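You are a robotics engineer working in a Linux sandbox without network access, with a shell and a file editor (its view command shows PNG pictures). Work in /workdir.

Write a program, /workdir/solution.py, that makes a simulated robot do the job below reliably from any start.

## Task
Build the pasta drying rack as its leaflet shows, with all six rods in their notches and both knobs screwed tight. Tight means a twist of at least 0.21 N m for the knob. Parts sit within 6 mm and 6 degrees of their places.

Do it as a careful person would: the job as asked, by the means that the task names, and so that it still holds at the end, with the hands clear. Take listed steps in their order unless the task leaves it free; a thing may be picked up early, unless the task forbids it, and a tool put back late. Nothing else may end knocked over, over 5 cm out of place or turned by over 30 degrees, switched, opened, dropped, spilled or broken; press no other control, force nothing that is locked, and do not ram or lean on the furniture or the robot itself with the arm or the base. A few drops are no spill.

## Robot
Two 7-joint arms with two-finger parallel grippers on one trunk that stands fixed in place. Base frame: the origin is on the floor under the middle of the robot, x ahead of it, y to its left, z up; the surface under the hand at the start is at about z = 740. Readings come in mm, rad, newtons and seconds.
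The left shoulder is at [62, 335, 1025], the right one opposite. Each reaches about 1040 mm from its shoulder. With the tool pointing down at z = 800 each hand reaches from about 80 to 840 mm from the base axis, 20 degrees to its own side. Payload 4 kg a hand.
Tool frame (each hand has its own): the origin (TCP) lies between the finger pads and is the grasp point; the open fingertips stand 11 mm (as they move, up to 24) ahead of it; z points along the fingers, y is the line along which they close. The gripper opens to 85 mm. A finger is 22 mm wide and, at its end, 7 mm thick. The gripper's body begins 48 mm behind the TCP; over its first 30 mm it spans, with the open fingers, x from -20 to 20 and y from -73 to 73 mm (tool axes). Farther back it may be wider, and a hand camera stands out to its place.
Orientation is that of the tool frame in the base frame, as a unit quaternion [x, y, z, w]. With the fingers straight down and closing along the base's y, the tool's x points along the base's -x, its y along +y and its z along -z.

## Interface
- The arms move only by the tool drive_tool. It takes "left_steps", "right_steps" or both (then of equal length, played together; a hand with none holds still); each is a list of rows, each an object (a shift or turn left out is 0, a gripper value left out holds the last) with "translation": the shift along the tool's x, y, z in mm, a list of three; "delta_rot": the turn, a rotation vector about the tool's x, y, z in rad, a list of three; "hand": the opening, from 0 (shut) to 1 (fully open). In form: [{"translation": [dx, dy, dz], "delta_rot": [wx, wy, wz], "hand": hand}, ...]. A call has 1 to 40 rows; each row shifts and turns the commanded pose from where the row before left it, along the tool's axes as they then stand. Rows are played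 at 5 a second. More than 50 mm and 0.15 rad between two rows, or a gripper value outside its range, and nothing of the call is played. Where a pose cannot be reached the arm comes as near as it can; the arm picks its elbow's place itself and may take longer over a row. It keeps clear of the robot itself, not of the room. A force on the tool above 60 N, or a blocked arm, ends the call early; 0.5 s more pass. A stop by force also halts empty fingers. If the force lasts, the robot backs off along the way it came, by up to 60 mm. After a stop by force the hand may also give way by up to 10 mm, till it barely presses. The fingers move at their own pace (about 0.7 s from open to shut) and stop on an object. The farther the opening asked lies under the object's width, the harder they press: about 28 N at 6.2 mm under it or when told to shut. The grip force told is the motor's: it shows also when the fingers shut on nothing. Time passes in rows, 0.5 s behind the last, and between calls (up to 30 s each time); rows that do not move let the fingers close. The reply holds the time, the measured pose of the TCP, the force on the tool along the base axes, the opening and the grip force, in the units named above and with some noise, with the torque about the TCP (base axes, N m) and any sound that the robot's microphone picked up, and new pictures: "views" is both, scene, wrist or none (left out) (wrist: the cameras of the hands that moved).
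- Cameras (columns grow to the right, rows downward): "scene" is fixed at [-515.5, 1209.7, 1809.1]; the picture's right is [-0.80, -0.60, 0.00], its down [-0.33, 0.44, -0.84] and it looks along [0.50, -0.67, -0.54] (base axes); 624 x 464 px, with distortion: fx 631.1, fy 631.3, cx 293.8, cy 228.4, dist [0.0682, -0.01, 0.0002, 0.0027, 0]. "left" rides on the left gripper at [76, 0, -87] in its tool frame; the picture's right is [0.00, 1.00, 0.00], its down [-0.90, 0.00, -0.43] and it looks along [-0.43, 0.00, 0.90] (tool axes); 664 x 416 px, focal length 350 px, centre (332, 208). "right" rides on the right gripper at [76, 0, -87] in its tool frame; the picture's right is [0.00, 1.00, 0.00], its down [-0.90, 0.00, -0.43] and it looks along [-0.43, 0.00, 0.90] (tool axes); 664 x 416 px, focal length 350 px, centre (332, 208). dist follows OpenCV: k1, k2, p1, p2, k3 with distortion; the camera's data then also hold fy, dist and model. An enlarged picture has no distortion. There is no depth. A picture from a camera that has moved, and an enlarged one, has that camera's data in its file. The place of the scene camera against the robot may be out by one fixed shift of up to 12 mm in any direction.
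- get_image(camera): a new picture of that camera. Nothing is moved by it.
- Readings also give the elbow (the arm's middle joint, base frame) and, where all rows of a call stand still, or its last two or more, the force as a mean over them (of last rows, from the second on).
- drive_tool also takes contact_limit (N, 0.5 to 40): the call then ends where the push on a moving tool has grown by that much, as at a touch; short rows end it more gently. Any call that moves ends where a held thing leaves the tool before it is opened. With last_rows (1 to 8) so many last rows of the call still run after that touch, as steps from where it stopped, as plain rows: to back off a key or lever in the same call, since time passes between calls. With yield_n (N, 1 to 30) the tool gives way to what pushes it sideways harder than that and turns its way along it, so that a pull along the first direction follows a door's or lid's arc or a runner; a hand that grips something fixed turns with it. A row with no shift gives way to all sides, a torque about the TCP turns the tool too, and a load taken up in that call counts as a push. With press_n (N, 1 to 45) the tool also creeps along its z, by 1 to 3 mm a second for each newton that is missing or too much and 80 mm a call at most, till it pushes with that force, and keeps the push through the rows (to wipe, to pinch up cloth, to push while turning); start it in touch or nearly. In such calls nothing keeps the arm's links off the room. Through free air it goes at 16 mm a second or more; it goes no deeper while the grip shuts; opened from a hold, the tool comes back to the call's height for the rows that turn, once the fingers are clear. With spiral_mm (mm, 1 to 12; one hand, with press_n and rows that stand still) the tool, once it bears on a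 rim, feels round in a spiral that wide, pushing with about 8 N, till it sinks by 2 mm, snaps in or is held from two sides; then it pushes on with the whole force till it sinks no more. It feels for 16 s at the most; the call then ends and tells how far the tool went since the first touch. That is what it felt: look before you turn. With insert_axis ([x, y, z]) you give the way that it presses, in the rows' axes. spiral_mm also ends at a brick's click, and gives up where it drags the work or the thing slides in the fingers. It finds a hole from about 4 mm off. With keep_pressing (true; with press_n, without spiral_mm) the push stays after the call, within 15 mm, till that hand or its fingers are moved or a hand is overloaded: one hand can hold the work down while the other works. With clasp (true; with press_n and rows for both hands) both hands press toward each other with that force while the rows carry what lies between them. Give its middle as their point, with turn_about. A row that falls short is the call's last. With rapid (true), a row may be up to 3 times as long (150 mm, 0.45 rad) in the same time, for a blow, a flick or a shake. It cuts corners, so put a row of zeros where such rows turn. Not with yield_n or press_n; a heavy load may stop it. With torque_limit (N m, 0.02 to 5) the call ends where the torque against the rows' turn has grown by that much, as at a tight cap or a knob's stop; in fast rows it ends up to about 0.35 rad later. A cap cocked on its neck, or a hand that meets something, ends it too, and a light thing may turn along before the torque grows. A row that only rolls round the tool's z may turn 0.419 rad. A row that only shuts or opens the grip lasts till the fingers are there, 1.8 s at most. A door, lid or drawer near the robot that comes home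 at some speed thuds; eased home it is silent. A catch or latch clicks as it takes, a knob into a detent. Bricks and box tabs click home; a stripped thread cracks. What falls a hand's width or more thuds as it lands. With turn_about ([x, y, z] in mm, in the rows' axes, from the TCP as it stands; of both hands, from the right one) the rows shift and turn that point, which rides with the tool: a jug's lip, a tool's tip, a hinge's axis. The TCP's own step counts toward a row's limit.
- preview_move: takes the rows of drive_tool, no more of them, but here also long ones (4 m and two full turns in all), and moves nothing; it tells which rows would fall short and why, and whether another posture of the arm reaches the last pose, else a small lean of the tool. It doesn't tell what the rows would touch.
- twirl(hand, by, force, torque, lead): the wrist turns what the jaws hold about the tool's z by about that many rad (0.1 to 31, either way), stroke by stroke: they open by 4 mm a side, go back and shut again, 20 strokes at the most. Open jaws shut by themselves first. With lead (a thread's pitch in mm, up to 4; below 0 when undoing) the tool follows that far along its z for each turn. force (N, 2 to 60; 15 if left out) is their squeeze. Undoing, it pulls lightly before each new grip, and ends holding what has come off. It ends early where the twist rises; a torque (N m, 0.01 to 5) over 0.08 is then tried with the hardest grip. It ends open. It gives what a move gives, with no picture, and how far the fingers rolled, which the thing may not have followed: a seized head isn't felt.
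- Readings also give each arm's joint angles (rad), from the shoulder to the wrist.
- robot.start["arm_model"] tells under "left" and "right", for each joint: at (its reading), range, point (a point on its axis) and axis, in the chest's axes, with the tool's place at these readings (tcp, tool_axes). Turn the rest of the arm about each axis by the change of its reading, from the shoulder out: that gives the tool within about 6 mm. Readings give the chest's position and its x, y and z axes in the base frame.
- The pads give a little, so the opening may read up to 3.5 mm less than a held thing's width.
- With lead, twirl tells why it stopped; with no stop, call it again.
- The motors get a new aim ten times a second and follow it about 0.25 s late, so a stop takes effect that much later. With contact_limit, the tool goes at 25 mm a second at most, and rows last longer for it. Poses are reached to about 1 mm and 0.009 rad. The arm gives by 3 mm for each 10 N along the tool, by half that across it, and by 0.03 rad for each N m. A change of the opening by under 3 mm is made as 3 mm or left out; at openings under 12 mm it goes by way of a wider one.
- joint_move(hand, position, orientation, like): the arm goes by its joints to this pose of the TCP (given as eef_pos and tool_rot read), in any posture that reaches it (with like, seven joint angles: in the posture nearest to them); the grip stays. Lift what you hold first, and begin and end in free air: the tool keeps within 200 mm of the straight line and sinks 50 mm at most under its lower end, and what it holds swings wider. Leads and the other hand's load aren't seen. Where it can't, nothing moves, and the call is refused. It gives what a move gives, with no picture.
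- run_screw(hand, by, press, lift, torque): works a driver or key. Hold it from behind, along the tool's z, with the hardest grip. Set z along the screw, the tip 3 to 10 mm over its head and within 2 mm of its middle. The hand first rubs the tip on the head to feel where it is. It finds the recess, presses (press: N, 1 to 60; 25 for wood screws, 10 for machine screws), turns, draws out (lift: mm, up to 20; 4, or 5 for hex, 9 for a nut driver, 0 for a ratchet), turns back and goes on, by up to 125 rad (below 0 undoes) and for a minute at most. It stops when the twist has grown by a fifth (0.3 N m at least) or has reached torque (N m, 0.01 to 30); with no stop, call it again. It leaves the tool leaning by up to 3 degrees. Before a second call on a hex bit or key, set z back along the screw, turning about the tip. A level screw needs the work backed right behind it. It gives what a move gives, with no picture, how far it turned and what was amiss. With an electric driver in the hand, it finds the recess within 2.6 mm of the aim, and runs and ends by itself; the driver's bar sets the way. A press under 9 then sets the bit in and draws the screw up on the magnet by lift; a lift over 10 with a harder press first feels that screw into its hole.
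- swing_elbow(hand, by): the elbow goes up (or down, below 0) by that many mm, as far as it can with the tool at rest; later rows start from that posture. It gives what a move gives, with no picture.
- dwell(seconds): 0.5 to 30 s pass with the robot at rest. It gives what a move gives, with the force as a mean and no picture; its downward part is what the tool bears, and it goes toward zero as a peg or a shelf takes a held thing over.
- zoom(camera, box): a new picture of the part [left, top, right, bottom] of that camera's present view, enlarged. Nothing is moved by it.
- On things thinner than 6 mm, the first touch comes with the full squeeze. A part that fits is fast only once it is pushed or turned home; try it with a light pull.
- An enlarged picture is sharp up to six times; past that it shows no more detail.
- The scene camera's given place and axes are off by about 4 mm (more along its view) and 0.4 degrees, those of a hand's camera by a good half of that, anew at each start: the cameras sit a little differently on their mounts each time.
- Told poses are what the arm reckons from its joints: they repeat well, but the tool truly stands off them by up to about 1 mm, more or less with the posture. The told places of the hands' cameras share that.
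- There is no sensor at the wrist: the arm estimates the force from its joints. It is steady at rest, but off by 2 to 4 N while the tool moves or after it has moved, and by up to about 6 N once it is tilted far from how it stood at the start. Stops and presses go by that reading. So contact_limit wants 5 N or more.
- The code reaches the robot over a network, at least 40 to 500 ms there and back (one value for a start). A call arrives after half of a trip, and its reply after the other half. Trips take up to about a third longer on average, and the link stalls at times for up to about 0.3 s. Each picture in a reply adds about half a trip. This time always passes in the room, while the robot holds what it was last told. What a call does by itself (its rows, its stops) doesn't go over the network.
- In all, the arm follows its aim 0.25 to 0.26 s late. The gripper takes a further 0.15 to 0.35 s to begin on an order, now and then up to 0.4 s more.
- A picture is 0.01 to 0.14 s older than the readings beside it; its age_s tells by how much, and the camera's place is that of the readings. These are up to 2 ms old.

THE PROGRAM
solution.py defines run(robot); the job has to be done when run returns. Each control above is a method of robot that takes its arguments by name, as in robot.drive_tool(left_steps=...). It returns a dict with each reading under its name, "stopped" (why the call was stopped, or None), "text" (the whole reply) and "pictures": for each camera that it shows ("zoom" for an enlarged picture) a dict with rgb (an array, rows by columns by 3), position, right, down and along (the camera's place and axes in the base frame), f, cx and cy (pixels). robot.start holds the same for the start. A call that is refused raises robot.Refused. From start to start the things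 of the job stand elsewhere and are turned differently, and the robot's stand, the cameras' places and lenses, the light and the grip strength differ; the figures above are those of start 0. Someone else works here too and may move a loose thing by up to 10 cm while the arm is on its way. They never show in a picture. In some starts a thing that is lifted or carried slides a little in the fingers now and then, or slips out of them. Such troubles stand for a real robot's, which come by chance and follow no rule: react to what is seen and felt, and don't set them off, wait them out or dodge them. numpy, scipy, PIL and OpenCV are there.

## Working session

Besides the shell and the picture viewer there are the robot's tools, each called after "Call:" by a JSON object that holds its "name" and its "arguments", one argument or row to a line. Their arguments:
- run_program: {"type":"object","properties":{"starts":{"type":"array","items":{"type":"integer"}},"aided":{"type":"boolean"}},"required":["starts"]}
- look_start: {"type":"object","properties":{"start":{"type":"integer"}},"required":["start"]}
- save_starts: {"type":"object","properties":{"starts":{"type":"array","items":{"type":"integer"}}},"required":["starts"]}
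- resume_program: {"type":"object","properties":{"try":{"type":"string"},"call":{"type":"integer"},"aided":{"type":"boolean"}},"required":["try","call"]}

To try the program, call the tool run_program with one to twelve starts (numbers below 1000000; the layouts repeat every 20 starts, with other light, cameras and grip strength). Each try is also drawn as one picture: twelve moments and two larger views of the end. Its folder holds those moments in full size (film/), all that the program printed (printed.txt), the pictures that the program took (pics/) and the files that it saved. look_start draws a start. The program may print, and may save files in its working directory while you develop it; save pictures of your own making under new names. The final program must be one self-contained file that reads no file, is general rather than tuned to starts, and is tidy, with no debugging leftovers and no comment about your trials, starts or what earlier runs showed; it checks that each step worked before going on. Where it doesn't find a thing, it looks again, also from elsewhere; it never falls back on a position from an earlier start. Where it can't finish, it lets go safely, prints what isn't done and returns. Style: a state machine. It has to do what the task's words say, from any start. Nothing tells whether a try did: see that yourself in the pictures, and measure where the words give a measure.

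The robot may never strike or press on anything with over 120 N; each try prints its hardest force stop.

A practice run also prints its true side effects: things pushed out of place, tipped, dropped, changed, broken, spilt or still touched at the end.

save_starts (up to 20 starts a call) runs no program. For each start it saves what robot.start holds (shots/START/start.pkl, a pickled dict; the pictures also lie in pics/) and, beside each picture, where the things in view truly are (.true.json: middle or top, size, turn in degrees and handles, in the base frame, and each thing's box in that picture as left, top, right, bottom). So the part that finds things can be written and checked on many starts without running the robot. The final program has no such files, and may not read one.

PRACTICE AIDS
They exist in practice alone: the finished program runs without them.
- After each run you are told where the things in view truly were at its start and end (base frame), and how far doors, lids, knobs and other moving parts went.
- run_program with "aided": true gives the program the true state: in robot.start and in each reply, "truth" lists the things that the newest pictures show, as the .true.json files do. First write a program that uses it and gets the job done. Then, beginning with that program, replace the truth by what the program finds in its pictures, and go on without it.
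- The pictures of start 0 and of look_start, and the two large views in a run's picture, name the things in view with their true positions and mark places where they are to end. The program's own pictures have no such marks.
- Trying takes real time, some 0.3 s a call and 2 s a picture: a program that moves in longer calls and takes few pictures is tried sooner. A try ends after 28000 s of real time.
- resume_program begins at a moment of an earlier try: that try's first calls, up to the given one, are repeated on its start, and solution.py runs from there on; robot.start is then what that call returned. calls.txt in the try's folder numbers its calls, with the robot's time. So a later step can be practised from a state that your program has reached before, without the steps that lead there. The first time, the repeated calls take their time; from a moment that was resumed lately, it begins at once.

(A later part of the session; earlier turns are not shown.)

```bash
cd /workdir && sed -n '335,430p' runs/025_start114/log.txt | grep -v "jump\|creep\|best base\|best board" | cut -c1-230 | head -50; echo ======; sed -n '60,165p' runs/025_start118/log.txt | grep -v "jump\|creep\|best base\|best board" | cut -c1-230; echo =====;  sed -n '175,275p' runs/025_start123/log.txt | grep -v "jump\|creep\|best base\|best board" | cut -c1-230
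```

```text
 730.9 ## misfit check post [11.4  2.7] [490.7 114.3 876.4]
 730.9    best post [65, 66] [491.8, 109.8, 876.6] [3.2, 0.6, -2.4] d [0.91 -4.60 -0.00 0.25 0.84 0.48] sup 0.81 len 365
 730.9    best post [65, 66] [491.2, 106.7, 869.9] [3.3, -0.2, 0.7] d [-2.68 1.22 -0.00 0.75 -0.12 0.42] sup 0.87 len 354
 730.9    fit base [65, 66] [376.4, 101.0, 793.6] [3.2, 0.1, -0.0] d [-2.60 1.31 -0.42 -0.04 0.07 0.32] sup 0.76 len 823
 730.9 ## misfit check post [0.9 0.8] [491.2 106.7 869.9]
 730.9 STATE choose call 360
 730.9 STATE approach call 360 notched arm left tilt 0/0 [429.7, 537.6, 760.5] [-91.3, -0.5, -0.3] -> [491.0, 105.4, 948.8] [-176.8, -0.1, 0.0]
 742.9    best arm [67, 68] [429.6, 538.0, 760.4] [-91.3, -1.1, -0.2] d [-0.43 -0.08 -0.03 0.14 -0.55 -0.04] sup 0.92 len 1371
 742.9    best arm [67, 68] [429.6, 538.0, 760.4] [-91.3, -0.8, -0.2] d [-0.01 0.00 0.02 0.01 -0.84 -0.01] sup 0.92 len 1371
 742.9 STATE pick call 368
 749.5   descended [[-0.13, -0.06, 0.3]] dt 2.9
 751.1    STOP left stopped in row 4 (left hand): the force on the tool changed by as much as was asked; the commanded pose now lies on the row's line, as far along as th
 751.1   guarded left left [-0.4  0.6 19.2] F [0.3 0.  0.7]
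 752.3 ## PICK: the fingers met something on their way to the notched arm
 752.3 STATE recover call 374
 756.1 STATE survey call 377
 825.4    best post [69, 70, 71, 72, 73, 74, 75, 76, 77] [262.7, 95.9, 871.4] [-176.7, 0.0, -0.1] d [-0.12 -0.01 1.39 -0.08 0.04 0.28] sup 0.77 len 1023
 825.4    best post [69, 70, 71, 72, 73, 74, 75, 76, 77] [492.8, 108.1, 869.1] [3.3, -0.1, 0.1] d [0.50 0.04 -0.88 0.14 -0.06 0.25] sup 0.78 len 1538
 825.4    best arm [69, 70, 71, 72, 73, 74, 75, 76, 77] [375.1, 469.1, 760.8] [-80.0, 0.1, -0.1] d [-0.29 0.39 0.07 -0.10 0.87 0.20] sup 0.84 len 6422
 825.4    best arm [69, 70, 71, 72, 73, 74, 75, 76, 77] [375.1, 469.1, 760.8] [-80.0, 0.1, -0.1] d [-0.00 -0.00 0.00 -0.00 0.11 -0.00] sup 0.84 len 6422
 825.4    best rod [69, 70, 71, 72, 73, 74, 75, 76, 77] [263.4, -164.7, 768.4] [177.4, 1.2, 90.1] d [-2.79 5.29 1.07 0.35 0.49 0.05] sup 0.73 len 2013
 825.4    best arm [69, 70, 71, 72, 73, 74, 75, 76, 77] [435.2, 547.4, 760.3] [-91.3, -0.7, -0.1] d [-9.52 5.36 0.04 0.07 0.19 -0.00] sup 0.56 len 6243
 825.4    best arm [69, 70, 71, 72, 73, 74, 75, 76, 77] [435.2, 547.4, 760.3] [-91.3, -0.5, -0.1] d [-0.00 0.02 0.02 0.02 -0.53 -0.01] sup 0.56 len 6244
 825.4    best rod [69, 70, 71, 72, 73, 74, 75, 76, 77] [336.8, -167.8, 768.3] [177.2, -0.2, 89.7] d [-1.70 4.87 1.76 -0.05 0.28 0.05] sup 0.71 len 2452
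 825.4    best rod [69, 70, 71, 72, 73, 74, 75, 76, 77] [373.6, -169.3, 767.6] [177.3, -2.2, 90.3] d [-0.86 3.21 2.06 -0.03 -0.01 0.37] sup 0.73 len 2875
 825.4    best rod [69, 70, 71, 72, 73, 74, 75, 76, 77] [447.3, -172.6, 767.7] [177.3, 2.1, 90.6] d [-0.52 2.84 1.93 0.34 0.05 -0.47] sup 0.66 len 3076
 825.4    best rod [69, 70, 71, 72, 73, 74, 75, 76, 77] [300.2, -166.4, 768.7] [177.3, 4.0, 89.9] d [-2.23 3.96 1.27 0.48 0.54 0.14] sup 0.68 len 2043
 825.4    best rod [69, 70, 71, 72, 73, 74, 75, 76, 77] [410.5, -170.9, 767.6] [177.3, 5.0, 90.5] d [-0.94 2.75 1.95 0.25 0.12 0.54] sup 0.69 len 2950
 825.4    best keeper [69, 70, 71, 72, 73, 74, 75, 76, 77] [490.9, -176.5, 764.1] [-2.7, -3.7, -0.3] d [0.29 0.65 1.87 -0.28 -2.50 0.05] sup 0.65 len 4508
 825.4    best keeper [69, 70, 71, 72, 73, 74, 75, 76, 77] [490.6, -176.6, 763.8] [-2.8, -0.2, -0.2] d [-0.33 -0.08 -0.31 0.14 -0.21 -0.02] sup 0.64 len 4506
 825.4    best keeper [69, 70, 71, 72, 73, 74, 75, 76, 77] [535.7, -179.2, 762.1] [-2.8, -0.9, 0.2] d [0.21 0.10 0.34 -0.03 -1.05 0.02] sup 0.70 len 3871
 825.4    best keeper [69, 70, 71, 72, 73, 74, 75, 76, 77] [535.7, -179.3, 762.1] [-2.8, -0.6, 0.2] d [-0.01 -0.01 -0.03 -0.01 -0.59 0.00] sup 0.70 len 3863
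 825.4    best arm [69, 70, 71, 72, 73, 74, 75, 76, 77] [264.7, 93.0, 940.2] [0.5, -0.8, -1.0] d [1.90 -2.98 -8.81 -1.00 -0.75 -2.50] sup 0.27 len 3086
 825.4    best arm [69, 70, 71, 72, 73, 74, 75, 76, 77] [264.5, 93.1, 939.4] [0.5, -0.0, -1.0] d [-0.21 0.08 -0.79 -0.01 -0.04 0.03] sup 0.27 len 3095
 825.4    best arm [69, 70, 71, 72, 73, 74, 75, 76, 77] [500.4, 108.8, 949.3] [-178.2, 0.3, 1.3] d [-8.17 -0.40 0.30 1.26 0.24 -1.25] sup 0.12 len 3930
 825.4    best arm [69, 70, 71, 72, 73, 74, 75, 76, 77] [498.3, 116.0, 949.3] [-179.3, -0.5, 1.8] d [1.94 -7.20 0.18 0.59 -0.49 -1.04] sup 0.12 len 4026
 825.4 FOUND 59s 2 built; 2 trays; base [377.4, 101.9, 794.0] [3.0, 0.0, 0.0]
 825.4       knob [261.1, 560.4, 761.5] [0.0, 0.0, 0.0] 
 825.4       knob [280.0, 320.0, 760.0] [0.0, 0.0, 0.0] 
 825.4       notched arm [375.1, 469.1, 760.8] [-80.0, 0.1, -0.1] 
 825.4       rod [263.4, -164.7, 768.4] [177.4, 1.2, 90.1] 
 825.4       rod [373.6, -169.3, 767.6] [177.3, -2.2, 90.3] 
 825.4       rod [336.8, -167.8, 768.3] [177.2, -0.2, 89.7] 
 825.4       rod [410.5, -170.9, 767.6] [177.3, 5.0, 90.5] 
 825.4       rod [300.2, -166.4, 768.7] [177.3, 4.0, 89.9] 
 825.4       keeper strip [535.7, -179.3, 762.1] [-2.8, -0.6, 0.2] 
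 825.4       notched arm [401.2, 548.1, 760.4] [-91.3, -0.5, -0.2] 
 825.4       rod [447.3, -172.4, 767.8] [177.2, -4.4, 90.6] 
 825.4       keeper strip [490.6, -176.6, 763.8] [-2.8, -0.2, -0.2] 
 825.4 STATE choose call 414
======
 138.5       post [545.4, 305.5, 763.9] [90.0, 0.0, 90.2] 
 138.5       notched arm [427.6, 426.3, 761.6] [87.5, -0.1, -0.0] 
 138.5       rod [425.0, -268.0, 766.6] [179.5, -3.3, 89.1] 
 138.5       notched arm [548.2, 499.2, 761.0] [-90.0, -0.1, -0.7] 
 138.5       keeper strip [616.0, -268.8, 763.7] [-0.4, 0.9, -0.4] 
 138.5       keeper strip [661.1, -269.1, 763.6] [-0.5, 0.0, -0.4] 
 138.5       rod [462.0, -267.8, 766.9] [179.5, 0.6, 89.1] 
 138.5       rod [498.8, -268.4, 766.8] [179.4, 6.2, 88.9] 
 138.5       rod [535.6, -268.7, 766.4] [179.3, 12.5, 88.5] 
 138.5       rod [572.2, -267.4, 769.3] [179.4, 1.0, 92.3] 
 138.5       knob [370.5, 297.5, 762.9] [0.0, 0.0, 0.0] 
 138.5       knob [332.0, 492.0, 760.0] [0.0, 0.0, 0.0] 
 138.5 STATE choose call 60
 138.5 STATE approach call 60 post left tilt 30/60 [545.4, 305.5, 763.9] [90.0, 0.0, 90.2] -> [362.9, 165.8, 870.0] [-179.9, 0.0, 0.0]
 194.6    best post [16, 17] [545.8, 305.2, 762.3] [90.1, 0.0, 90.0] d [-0.37 -1.61 0.37 -0.23 0.10 -0.02] sup 0.90 len 540
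 194.6    best post [16, 17] [545.8, 305.2, 762.3] [90.1, 0.0, 90.0] d [0.00 -0.01 0.00 0.01 -0.00 -0.03] sup 0.90 len 540
 194.6    best post [16, 17] [545.9, 367.4, 762.4] [90.1, -0.2, 90.4] d [-0.23 -1.56 0.36 -0.00 0.15 -0.04] sup 0.93 len 538
 194.6    best post [16, 17] [545.9, 367.4, 762.3] [90.1, -0.2, 90.4] d [-0.00 -0.08 0.00 0.07 0.01 0.19] sup 0.93 len 538
 194.6 STATE pick call 72
 203.2   descended [[0.7, -0.26, 0.16]] dt 5.9
 204.7    STOP left stopped in row 4 (left hand): the force on the tool changed by as much as was asked; the commanded pose now lies on the row's line, as far along as th
 204.7   guarded left left [ 0.8 -0.  19.4] F [-2.7  0.   1.1]
 205.9 ## PICK: the fingers met something on their way to the post
 205.9 STATE recover call 82
 209.5 STATE survey call 85
 265.7    best post [18, 19, 20, 21, 22, 23, 24] [545.7, 367.1, 763.2] [90.0, 0.3, 90.0] d [-0.36 0.88 -0.22 -0.42 -0.08 -0.53] sup 0.89 len 2737
 265.7    best post [18, 19, 20, 21, 22, 23, 24] [545.7, 367.1, 763.2] [90.0, 0.3, 90.0] d [0.00 0.00 0.00 -0.00 -0.00 -0.31] sup 0.89 len 2737
 265.7    best rod [18, 19, 20, 21, 22, 23, 24] [388.0, -266.2, 765.4] [179.8, 4.6, 90.8] d [0.24 -1.13 1.36 1.58 0.50 -0.13] sup 0.77 len 1596
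 265.7    best post [18, 19, 20, 21, 22, 23, 24] [548.6, 306.8, 765.7] [89.8, -2.8, 90.6] d [1.61 3.43 2.80 0.52 -0.30 2.82] sup 0.20 len 3136
 265.7    best post [18, 19, 20, 21, 22, 23, 24] [548.3, 316.6, 763.6] [89.3, 4.6, 90.2] d [9.86 -2.14 -0.28 -0.35 -0.50 -4.59] sup 0.31 len 3149
 265.7    best arm [18, 19, 20, 21, 22, 23, 24] [427.7, 426.0, 760.4] [87.4, 0.2, -0.1] d [-0.28 -0.17 -1.19 -0.06 0.33 -0.07] sup 0.83 len 4743
 265.7    best arm [18, 19, 20, 21, 22, 23, 24] [427.7, 426.0, 760.4] [87.4, 0.2, -0.1] d [0.00 0.00 0.00 0.00 0.22 -0.00] sup 0.83 len 4743
 265.7    best rod [18, 19, 20, 21, 22, 23, 24] [424.9, -266.5, 765.3] [179.7, -3.2, 90.6] d [0.04 -1.37 1.52 1.56 0.22 -0.07] sup 0.77 len 1592
 265.7    best arm [18, 19, 20, 21, 22, 23, 24] [548.6, 499.2, 760.3] [-89.9, -0.1, -0.1] d [-0.02 0.41 -0.67 0.60 0.02 0.08] sup 0.83 len 3803
 265.7    best arm [18, 19, 20, 21, 22, 23, 24] [548.6, 499.2, 760.3] [-89.9, -0.1, -0.1] d [-0.00 0.00 -0.00 0.00 -0.10 0.00] sup 0.83 len 3803
 265.7    best keeper [18, 19, 20, 21, 22, 23, 24] [616.4, -269.2, 762.4] [-0.3, 1.1, -0.1] d [0.39 -0.45 -1.28 0.24 0.17 0.11] sup 0.78 len 1504
 265.7    best keeper [18, 19, 20, 21, 22, 23, 24] [616.4, -269.2, 762.4] [-0.3, 0.4, -0.1] d [0.05 0.01 -0.03 0.03 0.39 0.02] sup 0.78 len 1504
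 265.7    best keeper [18, 19, 20, 21, 22, 23, 24] [661.8, -269.7, 762.2] [-0.3, -0.8, -0.1] d [0.68 -0.62 -1.38 0.30 -0.79 0.13] sup 0.85 len 1503
 265.7    best keeper [18, 19, 20, 21, 22, 23, 24] [661.8, -269.7, 762.1] [-0.3, -0.4, -0.1] d [0.00 -0.01 -0.07 0.03 -0.41 0.01] sup 0.85 len 1503
 265.7    best rod [18, 19, 20, 21, 22, 23, 24] [461.8, -266.7, 765.1] [179.7, 0.6, 90.5] d [0.17 -1.83 1.04 1.35 0.21 -0.03] sup 0.75 len 1585
 265.7    best rod [18, 19, 20, 21, 22, 23, 24] [498.8, -267.4, 764.5] [179.6, 5.9, 90.3] d [0.29 -2.32 0.99 1.31 0.20 0.27] sup 0.75 len 1568
 265.7    best rod [18, 19, 20, 21, 22, 23, 24] [535.8, -267.8, 763.7] [179.6, 12.0, 89.7] d [0.44 -2.66 0.85 1.05 0.32 0.46] sup 0.66 len 1418
 265.7    best rod [18, 19, 20, 21, 22, 23, 24] [572.4, -267.8, 767.3] [179.5, 1.0, 91.9] d [-0.21 -2.03 -0.25 -0.39 0.11 -0.02] sup 0.66 len 1116
 265.7    best post [18, 19, 20, 21, 22, 23, 24] [362.6, 164.0, 867.4] [0.3, -0.5, 1.3] d [-0.10 -1.53 -2.57 1.28 -0.47 0.20] sup 0.29 len 949
 265.7    best post [18, 19, 20, 21, 22, 23, 24] [594.2, 165.2, 871.3] [1.2, 2.3, -0.7] d [1.49 -0.66 1.27 -0.70 2.33 1.16] sup 0.29 len 784
 265.7 FOUND 29s 0 built; 2 trays; base [477.7, 165.7, 794.0] [0.1, 0.0, 0.0]
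 265.7       knob [370.5, 297.5, 762.9] [0.0, 0.0, 0.0] 
 265.7       knob [332.0, 492.0, 760.0] [0.0, 0.0, 0.0] 
 265.7       post [545.7, 367.1, 763.2] [90.0, 0.3, 90.0] 
 265.7       keeper strip [661.8, -269.7, 762.1] [-0.3, -0.4, -0.1] 
 265.7       notched arm [427.7, 426.0, 760.4] [87.4, 0.2, -0.1] 
 265.7       notched arm [548.6, 499.2, 760.3] [-89.9, -0.1, -0.1] 
 265.7       rod [388.0, -266.2, 765.4] [179.8, 4.6, 90.8] 
 265.7       rod [424.9, -266.5, 765.3] [179.7, -3.2, 90.6] 
 265.7       rod [498.8, -267.4, 764.5] [179.6, 5.9, 90.3] 
 265.7       rod [461.8, -266.7, 765.1] [179.7, 0.6, 90.5] 
 265.7       keeper strip [616.4, -269.2, 762.4] [-0.3, 0.4, -0.1] 
 265.7       rod [535.8, -267.8, 763.7] [179.6, 12.0, 89.7] 
 265.7       rod [572.4, -267.8, 767.3] [179.5, 1.0, 91.9] 
 265.7       post [544.2, 335.6, 763.4] [89.4, -0.2, 90.0] 
 265.7 STATE choose call 114
 312.0    best post [25, 26, 27] [545.7, 367.4, 763.5] [90.0, 0.3, 90.0] d [0.31 0.32 -0.00 -0.03 -0.01 -0.01] sup 0.89 len 1903
 312.0    best post [25, 26, 27] [545.7, 367.4, 763.5] [90.0, 0.3, 90.0] d [0.00 0.00 0.00 0.00 -0.00 -0.30] sup 0.89 len 1903
=====
 361.4 ## misfit check post [0.5 0.1] [424.6 257.5 870.2]
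 361.4    best post [33, 34] [424.5, 257.8, 870.2] [-84.2, 0.1, 0.0] d [-0.25 -0.05 0.00 -0.01 -0.01 -0.15] sup 0.91 len 410
 361.4    fit base [33, 34] [436.8, 143.2, 793.7] [96.1, -0.0, 0.0] d [-0.18 0.31 -0.31 0.04 -0.04 0.14] sup 0.90 len 1059
 361.4 ## misfit check post [0.5 0.3] [424.5 257.8 870.2]
 361.4 STATE choose call 167
 361.4 STATE approach call 167 notched arm left tilt 0/0 [448.5, 485.2, 762.3] [-90.1, -0.8, 0.2] -> [447.8, 29.0, 949.1] [96.1, -0.0, 0.0]
 373.7    best arm [35, 36] [448.8, 485.8, 760.7] [-89.9, -1.3, -0.3] d [-0.59 0.34 -1.52 -0.49 -0.51 0.21] sup 0.93 len 1382
 373.7    best arm [35, 36] [448.8, 485.8, 760.8] [-89.9, -1.0, -0.2] d [-0.01 0.01 0.04 0.02 -0.99 -0.02] sup 0.92 len 1380
 373.7 STATE pick call 174
 386.6   descended [[0.03, -0.35, 0.16]] dt 8.3
 388.7   guarded left left [-1.9 -0.1 -0.5] F [-0.6  0.8 -0.8]
 393.6 ## PICK: the fingers missed the notched arm
 393.6 STATE recover call 186
 400.1 STATE survey call 190
 477.4    best post [37, 38, 39, 40, 41, 42, 43, 44, 45] [448.5, 28.9, 869.3] [96.3, -0.0, 0.1] d [-0.07 0.39 -0.67 0.09 -0.01 0.11] sup 0.68 len 1841
 477.4    best post [37, 38, 39, 40, 41, 42, 43, 44, 45] [424.3, 257.9, 869.9] [-83.9, -0.1, 0.0] d [-0.20 -0.00 -0.07 0.01 -0.07 -0.07] sup 0.79 len 2003
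 477.4    best rod [37, 38, 39, 40, 41, 42, 43, 44, 45] [272.2, -160.4, 766.5] [179.2, -2.7, 90.1] d [0.12 0.05 0.75 0.13 0.03 0.19] sup 0.80 len 1523
 477.4    best rod [37, 38, 39, 40, 41, 42, 43, 44, 45] [457.6, -163.1, 764.6] [179.1, -0.0, 90.6] d [-0.44 -1.81 -0.09 0.35 0.01 0.02] sup 0.77 len 2801
 477.4    best rod [37, 38, 39, 40, 41, 42, 43, 44, 45] [383.3, -161.9, 764.2] [179.1, -3.3, 90.7] d [-0.30 -1.73 -0.08 0.17 -0.08 0.44] sup 0.81 len 2917
 477.4    best rod [37, 38, 39, 40, 41, 42, 43, 44, 45] [346.1, -161.4, 764.4] [179.3, 2.8, 90.5] d [0.15 -1.50 0.29 -0.62 -0.09 -0.28] sup 0.78 len 2389
 477.4    best arm [37, 38, 39, 40, 41, 42, 43, 44, 45] [452.2, 494.4, 765.5] [-90.8, -2.2, -0.3] d [-8.50 3.41 4.87 -0.03 -1.24 -0.83] sup 0.12 len 7080
 477.4    best arm [37, 38, 39, 40, 41, 42, 43, 44, 45] [452.1, 501.1, 765.8] [-90.8, -0.6, -0.3] d [-6.70 -0.23 0.32 -0.02 -0.57 -0.08] sup 0.15 len 6916
 477.4    best rod [37, 38, 39, 40, 41, 42, 43, 44, 45] [420.4, -162.3, 764.3] [179.0, -5.4, 90.7] d [-0.52 -2.13 0.03 0.21 -0.07 0.11] sup 0.79 len 2999
 477.4    best rod [37, 38, 39, 40, 41, 42, 43, 44, 45] [309.0, -161.5, 765.9] [179.1, -2.3, 89.7] d [0.11 -0.44 0.11 -0.31 -0.02 -0.16] sup 0.73 len 1667
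 477.4    best keeper [37, 38, 39, 40, 41, 42, 43, 44, 45] [501.8, -164.4, 762.1] [-0.8, -5.6, -0.1] d [0.61 -0.29 -1.43 -0.02 -3.19 0.01] sup 0.79 len 4600
 477.4    best keeper [37, 38, 39, 40, 41, 42, 43, 44, 45] [501.4, -164.4, 762.2] [-0.8, -1.1, -0.1] d [-0.38 0.01 0.08 0.04 -1.15 -0.01] sup 0.73 len 4597
 477.4    best keeper [37, 38, 39, 40, 41, 42, 43, 44, 45] [546.8, -165.1, 761.9] [-0.9, -2.3, 0.0] d [1.09 -0.25 -2.17 0.54 -2.30 0.07] sup 0.74 len 4559
 477.4    best keeper [37, 38, 39, 40, 41, 42, 43, 44, 45] [546.7, -165.1, 761.9] [-0.9, -1.3, 0.1] d [-0.06 -0.02 -0.07 0.02 -1.33 0.00] sup 0.74 len 4567
 477.4    best arm [37, 38, 39, 40, 41, 42, 43, 44, 45] [239.6, 556.8, 758.8] [-174.0, 16.1, 1.6] d [0.41 -0.71 -0.34 -0.23 -0.12 -0.15] sup 0.91 len 3180
 477.4    best arm [37, 38, 39, 40, 41, 42, 43, 44, 45] [241.4, 556.9, 758.7] [-174.5, -2.3, 1.5] d [-1.87 0.04 -0.12 -0.02 -2.25 0.04] sup 0.57 len 3194
 477.4    best arm [37, 38, 39, 40, 41, 42, 43, 44, 45] [447.1, 26.0, 948.8] [96.6, 3.2, -0.5] d [-2.83 2.15 -0.22 -0.49 3.20 0.46] sup 0.18 len 4147
 477.4    best arm [37, 38, 39, 40, 41, 42, 43, 44, 45] [446.0, 24.0, 948.7] [95.4, 0.2, 0.7] d [-1.83 1.28 -0.07 1.15 0.19 -1.18] sup 0.19 len 4196
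 477.4    best arm [37, 38, 39, 40, 41, 42, 43, 44, 45] [424.2, 260.9, 949.0] [-86.5, -0.5, -0.9] d [-3.19 0.28 -0.05 -0.92 -0.44 -2.66] sup 0.13 len 3968
 477.4    best arm [37, 38, 39, 40, 41, 42, 43, 44, 45] [424.2, 260.7, 949.1] [-87.9, 0.4, -2.2] d [0.18 -0.03 0.11 -1.33 0.44 -1.37] sup 0.14 len 3965
 477.4 FOUND 50s 2 built; 2 trays; base [436.6, 143.4, 794.0] [96.1, 0.0, 0.0]
 477.4       knob [518.5, 600.5, 762.9] [0.0, 0.0, 0.0] 
 477.4       knob [283.1, 340.0, 762.9] [0.0, 0.0, 0.0] 
 477.4       rod [383.3, -161.9, 764.2] [179.1, -3.3, 90.7] 
 477.4       rod [272.2, -160.4, 766.5] [179.2, -2.7, 90.1] 
 477.4       rod [420.4, -162.3, 764.3] [179.0, -5.4, 90.7] 
 477.4       rod [346.1, -161.4, 764.4] [179.3, 2.8, 90.5] 
 477.4       rod [457.6, -163.1, 764.6] [179.1, -0.0, 90.6] 
 477.4       keeper strip [501.8, -164.4, 762.1] [-0.8, -5.6, -0.1] 
 477.4       rod [309.0, -161.5, 765.9] [179.1, -2.3, 89.7] 
 477.4       notched arm [239.6, 556.8, 758.8] [-174.0, 16.1, 1.6] 
 477.4       keeper strip [546.7, -165.1, 761.9] [-0.9, -1.3, 0.1] 
 477.4       notched arm [445.5, 541.7, 761.6] [-91.1, -0.4, -0.0] 
 477.4 STATE choose call 226
 477.4 STATE approach call 226 notched arm left tilt 0/0 [445.5, 541.7, 761.6] [-91.1, -0.4, -0.0] -> [448.9, 29.0, 949.0] [96.1, 0.0, 0.0]
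 522.6    best arm [46, 47] [446.0, 541.4, 760.9] [-91.1, -1.2, -0.1] d [0.32 0.55 -0.70 -0.11 -0.87 -0.03] sup 0.92 len 1370
 522.6    best arm [46, 47] [446.0, 541.4, 760.9] [-91.1, -1.0, -0.2] d [-0.03 -0.01 -0.02 -0.01 -1.00 -0.00] sup 0.92 len 1369
 522.6 STATE pick call 234
 530.6   descended [[-0.1, -0.01, 0.61]] dt 3.6
 532.8   guarded left left [ 0.2 -0.  -0.9] F [-1.3  2.2  0.3]
 540.6    fit arm* [48] [-0.4, 0.0, 14.6] [90.0, 0.2, 179.7] d [0.04 0.19 0.19 -0.05 0.15 -0.03] sup 0.93 len 313
 540.6    fit arm* [48] [-0.4, 0.0, 14.4] [90.0, 0.2, 179.5] d [0.03 0.22 0.42 -0.24 0.16 -0.04] sup 0.94 len 313
 540.6    fit arm* [48] [-0.4, 0.0, 14.3] [90.0, 0.2, 179.5] d [0.03 0.22 0.43 -0.26 0.16 -0.04] sup 0.94 len 313
 540.6 STATE align call 245
```

```bash
cd /workdir && sed -n '78,336p' runs/025_start114/log.txt | grep -v "jump\|creep\|best base\|best board\|descended" | cut -c1-200 | awk '{ if ($0 ~ /fit post\*/) { c++; if (c%3!=1) next }; print }' | head -130
```

```text
 152.8 STATE choose call 64
 152.8 STATE approach call 64 post left tilt 40/50 [423.8, 405.4, 763.6] [88.6, 0.2, 90.1] -> [493.7, 102.0, 870.0] [2.0, 0.0, 0.0]
 198.1    best post [16, 17] [423.2, 405.2, 763.1] [88.6, 0.2, 90.0] d [-0.25 -0.57 -0.54 -0.17 -0.03 0.02] sup 0.95 len 484
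 198.1    best post [16, 17] [423.2, 405.2, 763.1] [88.6, 0.2, 90.0] d [0.01 0.02 0.01 -0.00 0.00 -0.18] sup 0.95 len 484
 198.1    best post [16, 17] [421.7, 342.9, 763.0] [88.5, 0.3, 90.0] d [-0.56 -0.77 -0.47 -0.08 -0.06 -0.28] sup 0.93 len 621
 198.1    best post [16, 17] [421.7, 342.9, 763.0] [88.5, 0.3, 90.0] d [-0.03 -0.06 -0.00 0.04 -0.02 -0.31] sup 0.93 len 621
 198.1    best arm [16, 17] [374.8, 468.7, 760.7] [-80.2, -1.1, -0.0] d [-0.11 -0.36 0.05 0.06 -0.62 -0.21] sup 0.90 len 909
 198.1    best arm [16, 17] [374.8, 468.7, 760.7] [-80.2, -0.8, 0.0] d [-0.04 -0.00 0.03 0.04 -0.77 0.00] sup 0.90 len 909
 198.1 STATE pick call 74
 206.1   guarded left left [-0.5 -0.2  0.3] F [-0.2  1.   2.6]
 213.0    fit post* [18] [-30.0, -0.3, -6.2] [89.9, 0.2, -130.2] d [-0.27 0.04 -0.18 0.07 0.33 0.03] sup 0.86 len 150
 213.0 STATE align call 85
 222.5    fit post* [19] [-29.5, -0.6, -5.7] [89.9, 0.2, -130.2] d [-0.28 -0.02 -0.63 -0.02 0.08 0.03] sup 0.86 len 179
 226.4    fit post* [20] [-29.3, -0.5, -5.5] [89.8, 0.2, -130.2] d [0.04 -0.00 -0.30 0.00 0.05 -0.00] sup 0.87 len 179
 226.4    fit base [20] [378.3, 99.6, 794.0] [2.2, -0.0, 0.0] d [-0.46 1.58 0.03 0.01 -0.03 0.24] sup 0.94 len 536
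 228.9    fit post* [21] [-29.4, -0.5, -5.7] [89.8, 0.2, -130.2] d [0.03 0.00 0.18 0.01 -0.02 -0.01] sup 0.89 len 179
 228.9    fit base [20, 21] [378.2, 99.4, 794.0] [2.3, -0.0, 0.0] d [-0.03 -0.15 -0.04 0.01 -0.02 0.04] sup 0.95 len 934
 230.2 STATE insert call 98
 238.2    STOP left stopped in row 5 (left hand): the force on the tool changed by as much as was asked; the commanded pose now lies on the row's line, as far along as th
 238.2   guarded left left [-0.  -0.4 35.8] F [ 1.  -0.6 -1.5]
 239.4    fit post* [22] [-29.4, -0.4, -5.7] [89.8, 0.1, -130.1] d [0.04 0.08 -0.00 0.12 0.02 -0.00] sup 0.85 len 156
 257.1    >> left the left tool went since the first touch: [-2.8, -1.4, -3.2]
 258.3    fit post* [23] [-29.3, -0.6, -5.8] [90.2, 0.4, -130.0] d [-0.14 0.08 -0.00 0.11 -0.45 0.02] sup 0.80 len 149
 268.1    STOP left stopped in row 5 (left hand): the force on the tool changed by as much as was asked; the commanded pose now lies on the row's line, as far along as th
 268.1   guarded left left [ 0.4 -0.5 35.1] F [-1.6 -1.7 -0.7]
 269.3    fit post* [24] [-31.5, -0.7, -7.7] [90.0, 0.4, -129.9] d [-0.14 0.10 0.00 0.14 0.16 0.02] sup 0.72 len 146
 287.0    >> left the left tool went since the first touch: [-2.2, -2.7, -4.4]
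 288.2    fit post* [25] [-31.4, -0.7, -7.8] [90.2, 0.5, -129.7] d [0.02 0.10 0.00 0.14 -0.18 -0.00] sup 0.68 len 139
 294.3    STOP left stopped in row 6 (left hand): the force on the tool changed by as much as was asked; the commanded pose now lies on the row's line, as far along as th
 294.3   guarded left left [-0.2 -1.2 35.2] F [ 1.  -2.1 -1.8]
 295.5    fit post* [26] [-34.9, -0.8, -10.8] [90.1, 0.5, -129.6] d [-0.24 0.12 -0.00 0.17 0.02 0.03] sup 0.69 len 139
 313.1    >> left the left tool went since the first touch: [0.9, -1.5, -4.2]
 314.3    fit post* [27] [-34.9, -0.9, -10.9] [90.2, 0.6, -129.4] d [-0.05 0.12 0.00 0.16 -0.16 0.01] sup 0.64 len 132
 324.0    STOP left stopped in row 6 (left hand): the force on the tool changed by as much as was asked; the commanded pose now lies on the row's line, as far along as th
 324.0   guarded left left [-0.5 -0.2 34.8] F [ 0.  -0.3  1.2]
 325.2    fit post* [28] [-37.3, -0.9, -14.5] [90.1, 0.4, -126.2] d [0.03 0.04 -0.00 0.09 0.13 -0.00] sup 0.80 len 134
 342.9    >> left the left tool went since the first touch: [1.5, -3.5, -7.7]
 344.1    fit post* [29] [-37.2, -0.9, -14.5] [90.1, 0.5, -126.1] d [0.04 0.08 0.00 0.12 -0.04 -0.01] sup 0.62 len 119
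 353.8    STOP left stopped in row 5 (left hand): the force on the tool changed by as much as was asked; the commanded pose now lies on the row's line, as far along as th
 353.8   guarded left left [ 0.9 -0.2 37.3] F [0.5 0.8 0. ]
 354.9    fit post* [30] [-48.2, -1.0, -9.7] [90.2, 0.5, -113.6] d [-0.11 -0.10 0.00 -0.13 -0.05 0.01] sup 0.84 len 127
 362.4    STOP left stopped in row 1 (left hand): it sank and bears again, or is held from two sides; the commanded pose is now the measured one
 363.6    fit post* [31] [-48.2, -1.0, -9.6] [90.2, 0.5, -113.8] d [-0.03 -0.13 -0.00 -0.18 -0.03 0.00] sup 0.84 len 103
 366.7 STATE check call 165
 370.7 ## misfit check post [23.1  1.6] [494.9 107.6 892.8]
 370.7    best post [32, 33] [496.2, 102.3, 892.9] [3.2, 1.7, 0.3] d [1.03 -5.40 0.02 1.52 0.93 0.44] sup 0.74 len 539
 370.7    best post [32, 33] [495.4, 100.8, 870.0] [2.7, 1.6, 1.8] d [2.10 -3.29 -0.01 1.77 1.61 0.44] sup 0.74 len 537
 370.7    fit base [32, 33] [378.8, 99.6, 793.5] [2.7, 0.1, -0.0] d [0.54 0.19 -0.48 -0.03 0.06 0.39] sup 0.76 len 775
 370.7 ## misfit check post [4.6 2.4] [495.4 100.8 870. ]
 370.7 STATE choose call 170
 386.2    best post [34, 35, 36] [494.3, 99.8, 859.3] [-175.8, -0.9, 176.7] d [0.77 -1.22 -0.28 -1.45 -0.60 -1.50] sup 0.60 len 786
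 386.2 ## misfit choose post [ 11.4 176.7] [494.3  99.8 859.3]
 386.2 STATE approach call 180 post left tilt 40/49 [421.7, 342.9, 763.0] [88.5, 0.3, 90.0] -> [264.0, 94.4, 869.6] [-177.3, -0.1, 0.0]
 438.3    best post [37, 38] [421.9, 343.0, 762.9] [88.5, 0.1, 90.1] d [0.10 -0.11 0.22 0.09 -0.00 0.21] sup 0.93 len 472
 438.3    best post [37, 38] [421.9, 343.0, 762.8] [88.5, 0.1, 90.1] d [0.00 -0.03 0.00 0.02 -0.00 -0.08] sup 0.93 len 472
 438.3 STATE pick call 191
 449.6   guarded left left [-0.1 -0.1 -0.5] F [0.9 1.2 0.4]
 456.1    fit post* [39] [-29.2, -0.2, -6.3] [90.0, -0.2, -129.7] d [-0.21 0.10 -0.09 0.13 0.21 0.03] sup 0.89 len 150
 456.1 STATE align call 206
 471.0    fit post* [40] [-29.2, -0.2, -6.2] [90.0, -0.2, -129.8] d [-0.01 -0.02 -0.05 -0.04 -0.03 0.00] sup 0.92 len 150
 474.7    fit post* [41] [-29.2, -0.2, -6.2] [90.0, -0.2, -129.8] d [-0.00 0.00 -0.01 0.00 0.02 -0.00] sup 0.93 len 150
 474.7    fit base [41] [379.8, 99.5, 794.1] [3.0, 0.1, 0.0] d [0.99 -0.22 0.13 0.02 0.09 0.31] sup 0.93 len 525
 477.2    fit post* [42] [-29.2, -0.2, -6.2] [90.1, -0.2, -129.8] d [0.00 -0.02 -0.08 -0.03 -0.02 -0.00] sup 0.92 len 150
 477.2    fit base [41, 42] [379.9, 99.5, 793.8] [3.0, 0.1, -0.0] d [0.10 -0.00 -0.16 -0.01 0.14 0.02] sup 0.88 len 923
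 478.6 STATE insert call 219
 488.9   guarded left left [-0.3  0.9  1.3] F [-1.3  4.4  4.6]
 490.1    fit post* [43] [-29.2, -0.1, -6.1] [90.1, -0.1, -129.8] d [0.07 -0.04 0.00 -0.04 -0.07 -0.01] sup 0.84 len 62
 494.2 STATE check call 232
 498.2 ## misfit check post [1.  0.5] [264.7  94.3 869.6]
 498.2    best post [44, 45] [264.8, 95.0, 869.7] [-178.9, 0.0, -0.0] d [-0.07 -0.77 -0.00 0.39 -0.04 -1.94] sup 0.91 len 442
 498.2    fit base [44, 45] [379.9, 100.0, 793.6] [2.7, -0.1, 0.0] d [0.05 0.55 -0.40 0.04 -0.06 -0.28] sup 0.84 len 1119
 498.2 ## misfit check post [0.6 1.6] [264.8  95.  869.7]
 498.2 STATE choose call 237
 498.2 ## misfit choose post [ 11.9 176.8] [494.3  99.8 859.3]
 547.0    best post [46, 47, 48] [494.1, 105.1, 869.3] [2.7, 0.1, -0.1] d [-0.04 5.89 -1.31 -3.33 -0.87 -1.48] sup 0.85 len 1060
 547.0 STATE approach call 249 post left tilt 50/49 [494.1, 105.1, 869.3] [2.7, 0.1, -0.1] -> [494.7, 105.4, 869.7] [2.7, -0.1, 0.0]
 561.9    best post [49, 50] [493.5, 103.8, 858.3] [3.1, -0.1, 0.6] d [-0.65 -1.31 -0.00 0.64 -0.23 0.42] sup 0.85 len 431
 561.9 STATE pick call 258
 568.9   guarded left left [ 0.5 -0.4  0.3] F [-1.3 -0.6  0. ]
 575.4    fit post* [51] [-28.1, -0.1, -5.3] [89.6, -0.2, -130.3] d [-0.09 0.06 -1.45 0.09 0.29 0.01] sup 0.75 len 162
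 575.4 STATE align call 269
 578.4    fit post* [52] [-33.1, -0.2, -9.2] [89.7, -0.1, -131.9] d [-0.09 -0.03 0.43 -0.06 -0.08 0.02] sup 0.74 len 162
 582.1    fit post* [53] [-34.7, -0.1, -10.4] [89.7, -0.2, -132.1] d [0.12 -0.08 2.00 -0.14 0.08 0.00] sup 0.74 len 146
 582.1    fit base [53] [379.3, 100.5, 794.1] [2.7, -0.0, -0.0] d [-0.58 0.50 0.08 -0.02 -0.01 -0.02] sup 0.92 len 569
 584.8    fit post* [54] [-37.0, -0.1, -13.1] [89.7, -0.2, -132.1] d [0.07 0.07 0.60 0.08 0.01 -0.01] sup 0.88 len 139
 584.8    fit base [53, 54] [379.1, 99.8, 793.8] [2.8, -0.0, -0.0] d [-0.21 -0.63 -0.19 -0.01 -0.02 0.16] sup 0.91 len 988
 586.1 STATE insert call 280
 597.8    STOP left stopped in row 5 (left hand): the force on the tool changed by as much as was asked; the commanded pose now lies on the row's line, as far along as th
 597.8   guarded left left [ 0.7 -0.4 36.3] F [-0.3 -1.  -0.5]
 599.0    fit post* [55] [-36.9, -0.1, -13.2] [89.7, -0.2, -131.9] d [0.01 0.11 0.00 0.15 -0.02 0.00] sup 0.87 len 117
 616.7    >> left the left tool went since the first touch: [2.4, -3.7, -3.3]
 617.9    fit post* [56] [-36.9, -0.2, -13.3] [89.6, -0.2, -131.7] d [-0.09 0.12 0.00 0.19 0.06 0.01] sup 0.72 len 126
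 623.7    STOP left stopped in row 5 (left hand): the force on the tool changed by as much as was asked; the commanded pose now lies on the row's line, as far along as th
 623.7   guarded left left [-1.   0.3 35.7] F [ 0.2 -0.9 -0.2]
 624.9    fit post* [57] [-38.6, -0.0, -15.1] [89.6, -0.2, -131.5] d [0.13 0.15 0.00 0.21 0.01 -0.01] sup 0.76 len 113
 642.6    >> left the left tool went since the first touch: [-2.4, -1.2, -3.0]
 643.8    fit post* [58] [-38.6, 0.0, -15.1] [89.9, -0.0, -131.4] d [0.07 0.09 0.00 0.14 -0.29 -0.01] sup 0.78 len 98
 657.0    STOP left stopped in row 5 (left hand): the force on the tool changed by as much as was asked; the commanded pose now lies on the row's line, as far along as th
 657.0   guarded left left [ 0.2 -0.3 34.8] F [ 1.2 -0.5 -1.2]
 658.2    fit post* [59] [-40.1, -0.1, -16.7] [89.7, -0.1, -131.2] d [-0.19 0.16 -0.00 0.23 0.14 0.03] sup 0.72 len 99
 675.9    >> left the left tool went since the first touch: [0.8, -8.3, -5.4]
 677.1    fit post* [60] [-40.1, -0.2, -16.8] [89.6, -0.2, -131.0] d [-0.10 0.10 -0.00 0.14 0.18 0.01] sup 0.60 len 117
 683.0    STOP left stopped in row 5 (left hand): the force on the tool changed by as much as was asked; the commanded pose now lies on the row's line, as far along as th
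 683.0   guarded left left [-0.9 -0.7 36.7] F [-3.7 -1.6 -1.8]
 684.1    fit post* [61] [-43.3, -0.1, -22.1] [89.7, -0.2, -127.4] d [0.08 0.04 -0.00 0.07 0.07 -0.01] sup 0.86 len 109
 693.9    STOP left stopped in row 1 (left hand): it sank and bears again, or is held from two sides; the commanded pose is now the measured one
 695.1    fit post* [62] [-43.3, -0.0, -22.1] [89.8, -0.1, -127.4] d [0.02 -0.04 0.00 -0.05 -0.15 -0.00] sup 0.84 len 86
 707.9    STOP left stopped in row 5 (left hand): the force on the tool changed by as much as was asked; the commanded pose now lies on the row's line, as far along as th
 707.9   guarded left left [ 0.6 -0.4 36.8] F [-0.2  1.7 -1.5]
 709.1    fit post* [63] [-49.2, -0.0, -26.3] [89.7, -0.1, -127.5] d [-0.23 -0.01 0.00 -0.00 0.10 0.03] sup 0.91 len 86
 722.1    STOP left stopped in row 1 (left hand): it sank and bears again, or is held from two sides; the commanded pose is now the measured one
 723.3    fit post* [64] [-49.2, -0.0, -26.3] [89.7, -0.1, -127.5] d [-0.01 -0.02 -0.00 -0.02 0.00 0.00] sup 0.83 len 32
 726.9 STATE check call 355
 730.9 ## misfit check post [11.4  2.7] [490.7 114.3 876.4]
```

```bash
cd /workdir && export OMP_NUM_THREADS=1 && cat dev/t32.py; grep -n "POST\b\|^POST\|^BASE\|SOCKET" dev/p1_geometry.py; sed -n '/^SOCKET_X/,/^ROD/p' dev/p1_geometry.py
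```

```text
import re,glob,numpy as np,sys
name=sys.argv[1]
for r in sorted(glob.glob('runs/02[0-9]_start*')):
    if r<sys.argv[2]: continue
    L=open(r+'/log.txt').read().split('\n'); cur=None; st=''
    for l in L:
        m=re.search(r'STATE (\w+)',l)
        if m:
            st=m[1]
            if st in('approach','finish') and cur: print(r[5:],' '.join(cur)); cur=None
            m=re.search(r'^ *([\d.]+) STATE approach call \d+ '+name+r' (\w+) tilt (\S+).*-> \S+ \S+ \S+ \[(\S+),',l)
            if m: cur=[m[1],m[2][0],m[3],'yaw',m[4]]
        if cur is None: continue
        m=re.search(r'guarded \w+ left \[(.*?)\]',l)
        if m and st=='insert': cur.append('G%.1f'%float(m[1].split()[2]))
        m=re.search(r'first touch: \[(.*?)\]',l)
        if m: cur.append('S[%s]'%m[1].replace(' ',''))
        m=re.search(r'descended \[(.*)\] dt',l)
        if m and st=='insert': cur.append('d%.1f'%max(np.hypot(*p[:2]) for p in eval('['+m[1]+']')))
        if '## ' in l and 'misfit' not in l: cur.append('<'+l.split('## ')[1][:38]+'>')
156:SOCKET_X = 115.0
163:    for x in (-SOCKET_X, SOCKET_X):
247:BASE, POST, ARM, KEEPER, ROD, KNOB = base_shape(), post_shape(), arm_shape(), keeper_shape(), rod_shape(), knob_shape()
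SOCKET_X = 115.0
NOTCH_Y = (-96.0, -62.0, -28.0, 28.0, 62.0, 96.0)


def base_shape():
    """Origin in the middle of the sockets' top plane, x from socket to socket."""
    shape = Shape("base").block(280, 170, -54, -36, bevel=0.3)
    for x in (-SOCKET_X, SOCKET_X):
        shape.block(42, 60, -35.3, 0, x, 0.4).outline(rectangle(19.2, 29.2, x), -0.3)
    return shape


def post_shape():
    """Origin in the middle of the whole length, z toward the stud."""
    return Shape("post").block(18, 28, -112, 68).block(12, 20, 68, 97).drum(circle(2.8, 12), 97, 112)


def arm_shape():
    """Origin in the middle, y along the arm, the notches on top and open toward +x."""
    shape = Shape("arm").solid((-13, -112, -11), (13, 112, -1)).solid((-13, -112, -1), (-5, 112, 11))
    x, y, z = 13 - BEVEL, 112 - BEVEL, 11 - BEVEL
    comb, start = [(-x, y), (-x, -y), (x, -y)], -112
    for mid in NOTCH_Y:
        a, b = mid - 6.8, mid + 6.8
        comb += [(x, a), (-4.8, a), (-4.8, b), (x, b)]
        shape.edges += [((x, a, z), (x, a, -1)), ((x, a, -1), (x, b, -1)), ((x, b, -1), (x, b, z))]
        shape.solid((-5, start, -1), (13, a, 11))
        start = b
    shape.solid((-5, start, -1), (13, 112, 11)).outline(comb + [(x, y)], z).outline(rectangle(2 * x, 2 * y), -z)
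    shape.edges += [((a, b, -z), (a, b, z)) for a, b in rectangle(2 * x, 2 * y)]
    return shape.outline(rectangle(13.2, 21.2), z).outline(rectangle(13.2, 21.2), -z)


def keeper_shape():
    shape = Shape("keeper").block(26, 224, -5, 5)
    return shape.outline(rectangle(13.2, 21.2), 5 - BEVEL).outline(rectangle(13.2, 21.2), BEVEL - 5)


def rod_shape():
    """Origin in the middle, z along the rod, whose ends are chamfered."""
    shape = Shape("rod").drum(circle(6), -116.5, 116.5)
    shape.drums.append((4.5, -118, 118))
    return shape.outline(circle(4.5, 12), -118).outline(circle(4.5, 12), 118)


def knob_shape():
    """Origin in the middle, z toward the lobed head, x through a lobe."""
    shape = Shape("knob").drum(circle(16, 48, 1.5), -4, 8.5).drum(circle(13), -10, -4)
    shape.drums.append((13.2, 8.5, 10))
    return shape.outline(circle(14.8, 48, 1.4), 10).outline(circle(3.2, 12), 10).outline(circle(3.4, 12), -10)


def board_shape():
    """A board that the parts come on. Origin in the middle of its top, x toward its rim."""
    return Shape("board").block(330, 260, -10, 0, bevel=0.4).block(6, 260, 0, 16, 162, 0.4)


def fence_shape(cradles):
    """What stands up from a board: the rim and, on the one for the rods, two rails of cradles."""
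    shape = Shape("fence").solid((159, -130, 0), (165, 130, 16))
    for y in (-78, 78) if cradles else ():
        shape.solid((-155, y - 6, 0), (152, y + 6, 8)).solid((-155, y - 6, 0), (58, y + 6, 15))
    return shape


def leaflet_shape():
    """Origin in the middle of the lower edge, z up along the leaning sheet, y to its back."""
    shape = Shape("leaflet").solid((-212, 0, 0), (212, 70, 305))
    corners = [(-210, 0, 0), (210, 0, 0), (210, 0, 303), (-210, 0, 303)]
    shape.edges += zip(corners, corners[1:] + corners[:1])
    return shape


def finger_shape(width):
    """The fingers at this opening, in the tool's frame, a little larger than they are."""
    shape, half, tip = Shape("fingers"), width / 2, fingertip(width)
    for side in (-1, 1):
        for x, inner, outer, z0, z1 in ((12.5, half - 1.0, half + 9, tip - 40, tip + 1.5),
                                        (9, half, half + 15, tip - 40, tip - 4),
                                        (15, half - 1.0, half + 28, tip - 70, tip - 33),
                                        (21, 0, 75, -80, tip - 58)):
            y0, y1 = sorted((side * inner, side * outer))
            shape.solid((-x, y0, z0), (x, y1, z1))
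    return shape


def fingertip(width):
    """How far the fingertips stand ahead of the TCP: they swing forward as they close."""
    return float(np.interp(width, (0, 20, 40, 60, 75, 85), (24.3, 23.8, 22.0, 18.6, 14.6, 11.0)))


BASE, POST, ARM, KEEPER, ROD, KNOB = base_shape(), post_shape(), arm_shape(), keeper_shape(), rod_shape(), knob_shape()
BOARD, RIM, CRADLES, LEAFLET = board_shape(), fence_shape(False), fence_shape(True), leaflet_shape()


def hidden(shape, pose, eye, points, margin=0.45):
    """Which of the points does this shape hide from the eye?"""
    back = inv(pose)
    origin, ends = apply(back, eye), apply(back, points)
    ray = ends - origin
    ray[np.abs(ray) < 1e-9] = 1e-9
    result = np.zeros(len(points), bool)
    for lo, hi in shape.boxes:
        a, b = (np.add(lo, margin) - origin) / ray, (np.subtract(hi, margin) - origin) / ray
        enter, leave = np.minimum(a, b).max(1), np.maximum(a, b).min(1)
        result |= (enter < leave) & (enter < 1) & (leave > 0)
    for radius, z0, z1 in shape.drums:
        a, b = (z0 + margin - origin[2]) / ray[:, 2], (z1 - margin - origin[2]) / ray[:, 2]
        enter, leave = np.maximum(np.minimum(a, b), 0), np.minimum(np.maximum(a, b), 1)
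        nearest = np.clip(-(ray[:, :2] @ origin[:2]) / norm(ray[:, :2]) ** 2, enter, leave)
        result |= (enter < leave) & (norm(origin[:2] + nearest[:, None] * ray[:, :2]) < radius - margin)
    return result


def edge_points(shape, eye, pitch):
    """Points on the edges and contours as seen from the eye (own frame), their directions and shares of edge."""
    edges = list(shape.edges)
    for polygon, z0, z1 in shape.walls:
        side = np.roll(polygon, -1, 0) - polygon
        facing = ((eye[:2] - polygon) * np.c_[side[:, 1], -side[:, 0]]).sum(1) > 0
        edges += [((x, y, z0), (x, y, z1)) for x, y in polygon[facing != np.roll(facing, 1)]]
    starts, ends = np.array(edges, float).transpose(1, 0, 2)
    length = norm(ends - starts)
    count = np.ceil(length / pitch).astype(int)
    which = np.repeat(np.arange(len(count)), count)
    part = (np.arange(len(which)) - np.repeat(np.cumsum(count) - count, count) + 0.5) / count[which]
    along = (ends - starts)[which]
    return starts[which] + part[:, None] * along, unit(along), (length / count)[which]


class Clutter:
    """Things (shape, pose) as a set of boxes, for measuring gaps."""

    def __init__(self, things):
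        boxes = [(pose, lo, hi) for shape, pose in things
                 for lo, hi in shape.boxes + [((-r, -r, z0), (r, r, z1)) for r, z0, z1 in shape.drums]]
        poses, lo, hi = (np.array(column, float) for column in zip(*boxes))
        self.rot, self.half = poses[:, :3, :3], (hi - lo)[:, None] / 2
        self.offset = poses[:, None, :3, 3] @ self.rot + (lo + hi)[:, None] / 2

    def gaps(self, balls):
        """The gap between each ball (x, y, z, radius) and the nearest box."""
        beyond = np.abs(balls.reshape(-1, 4)[:, :3] @ self.rot - self.offset) - self.half
        outside = np.maximum(beyond, 0)
        distance = np.sqrt(np.einsum("ijk,ijk->ij", outside, outside).min(0))
        return distance.reshape(balls.shape[:-1]) - balls[..., 3]
```

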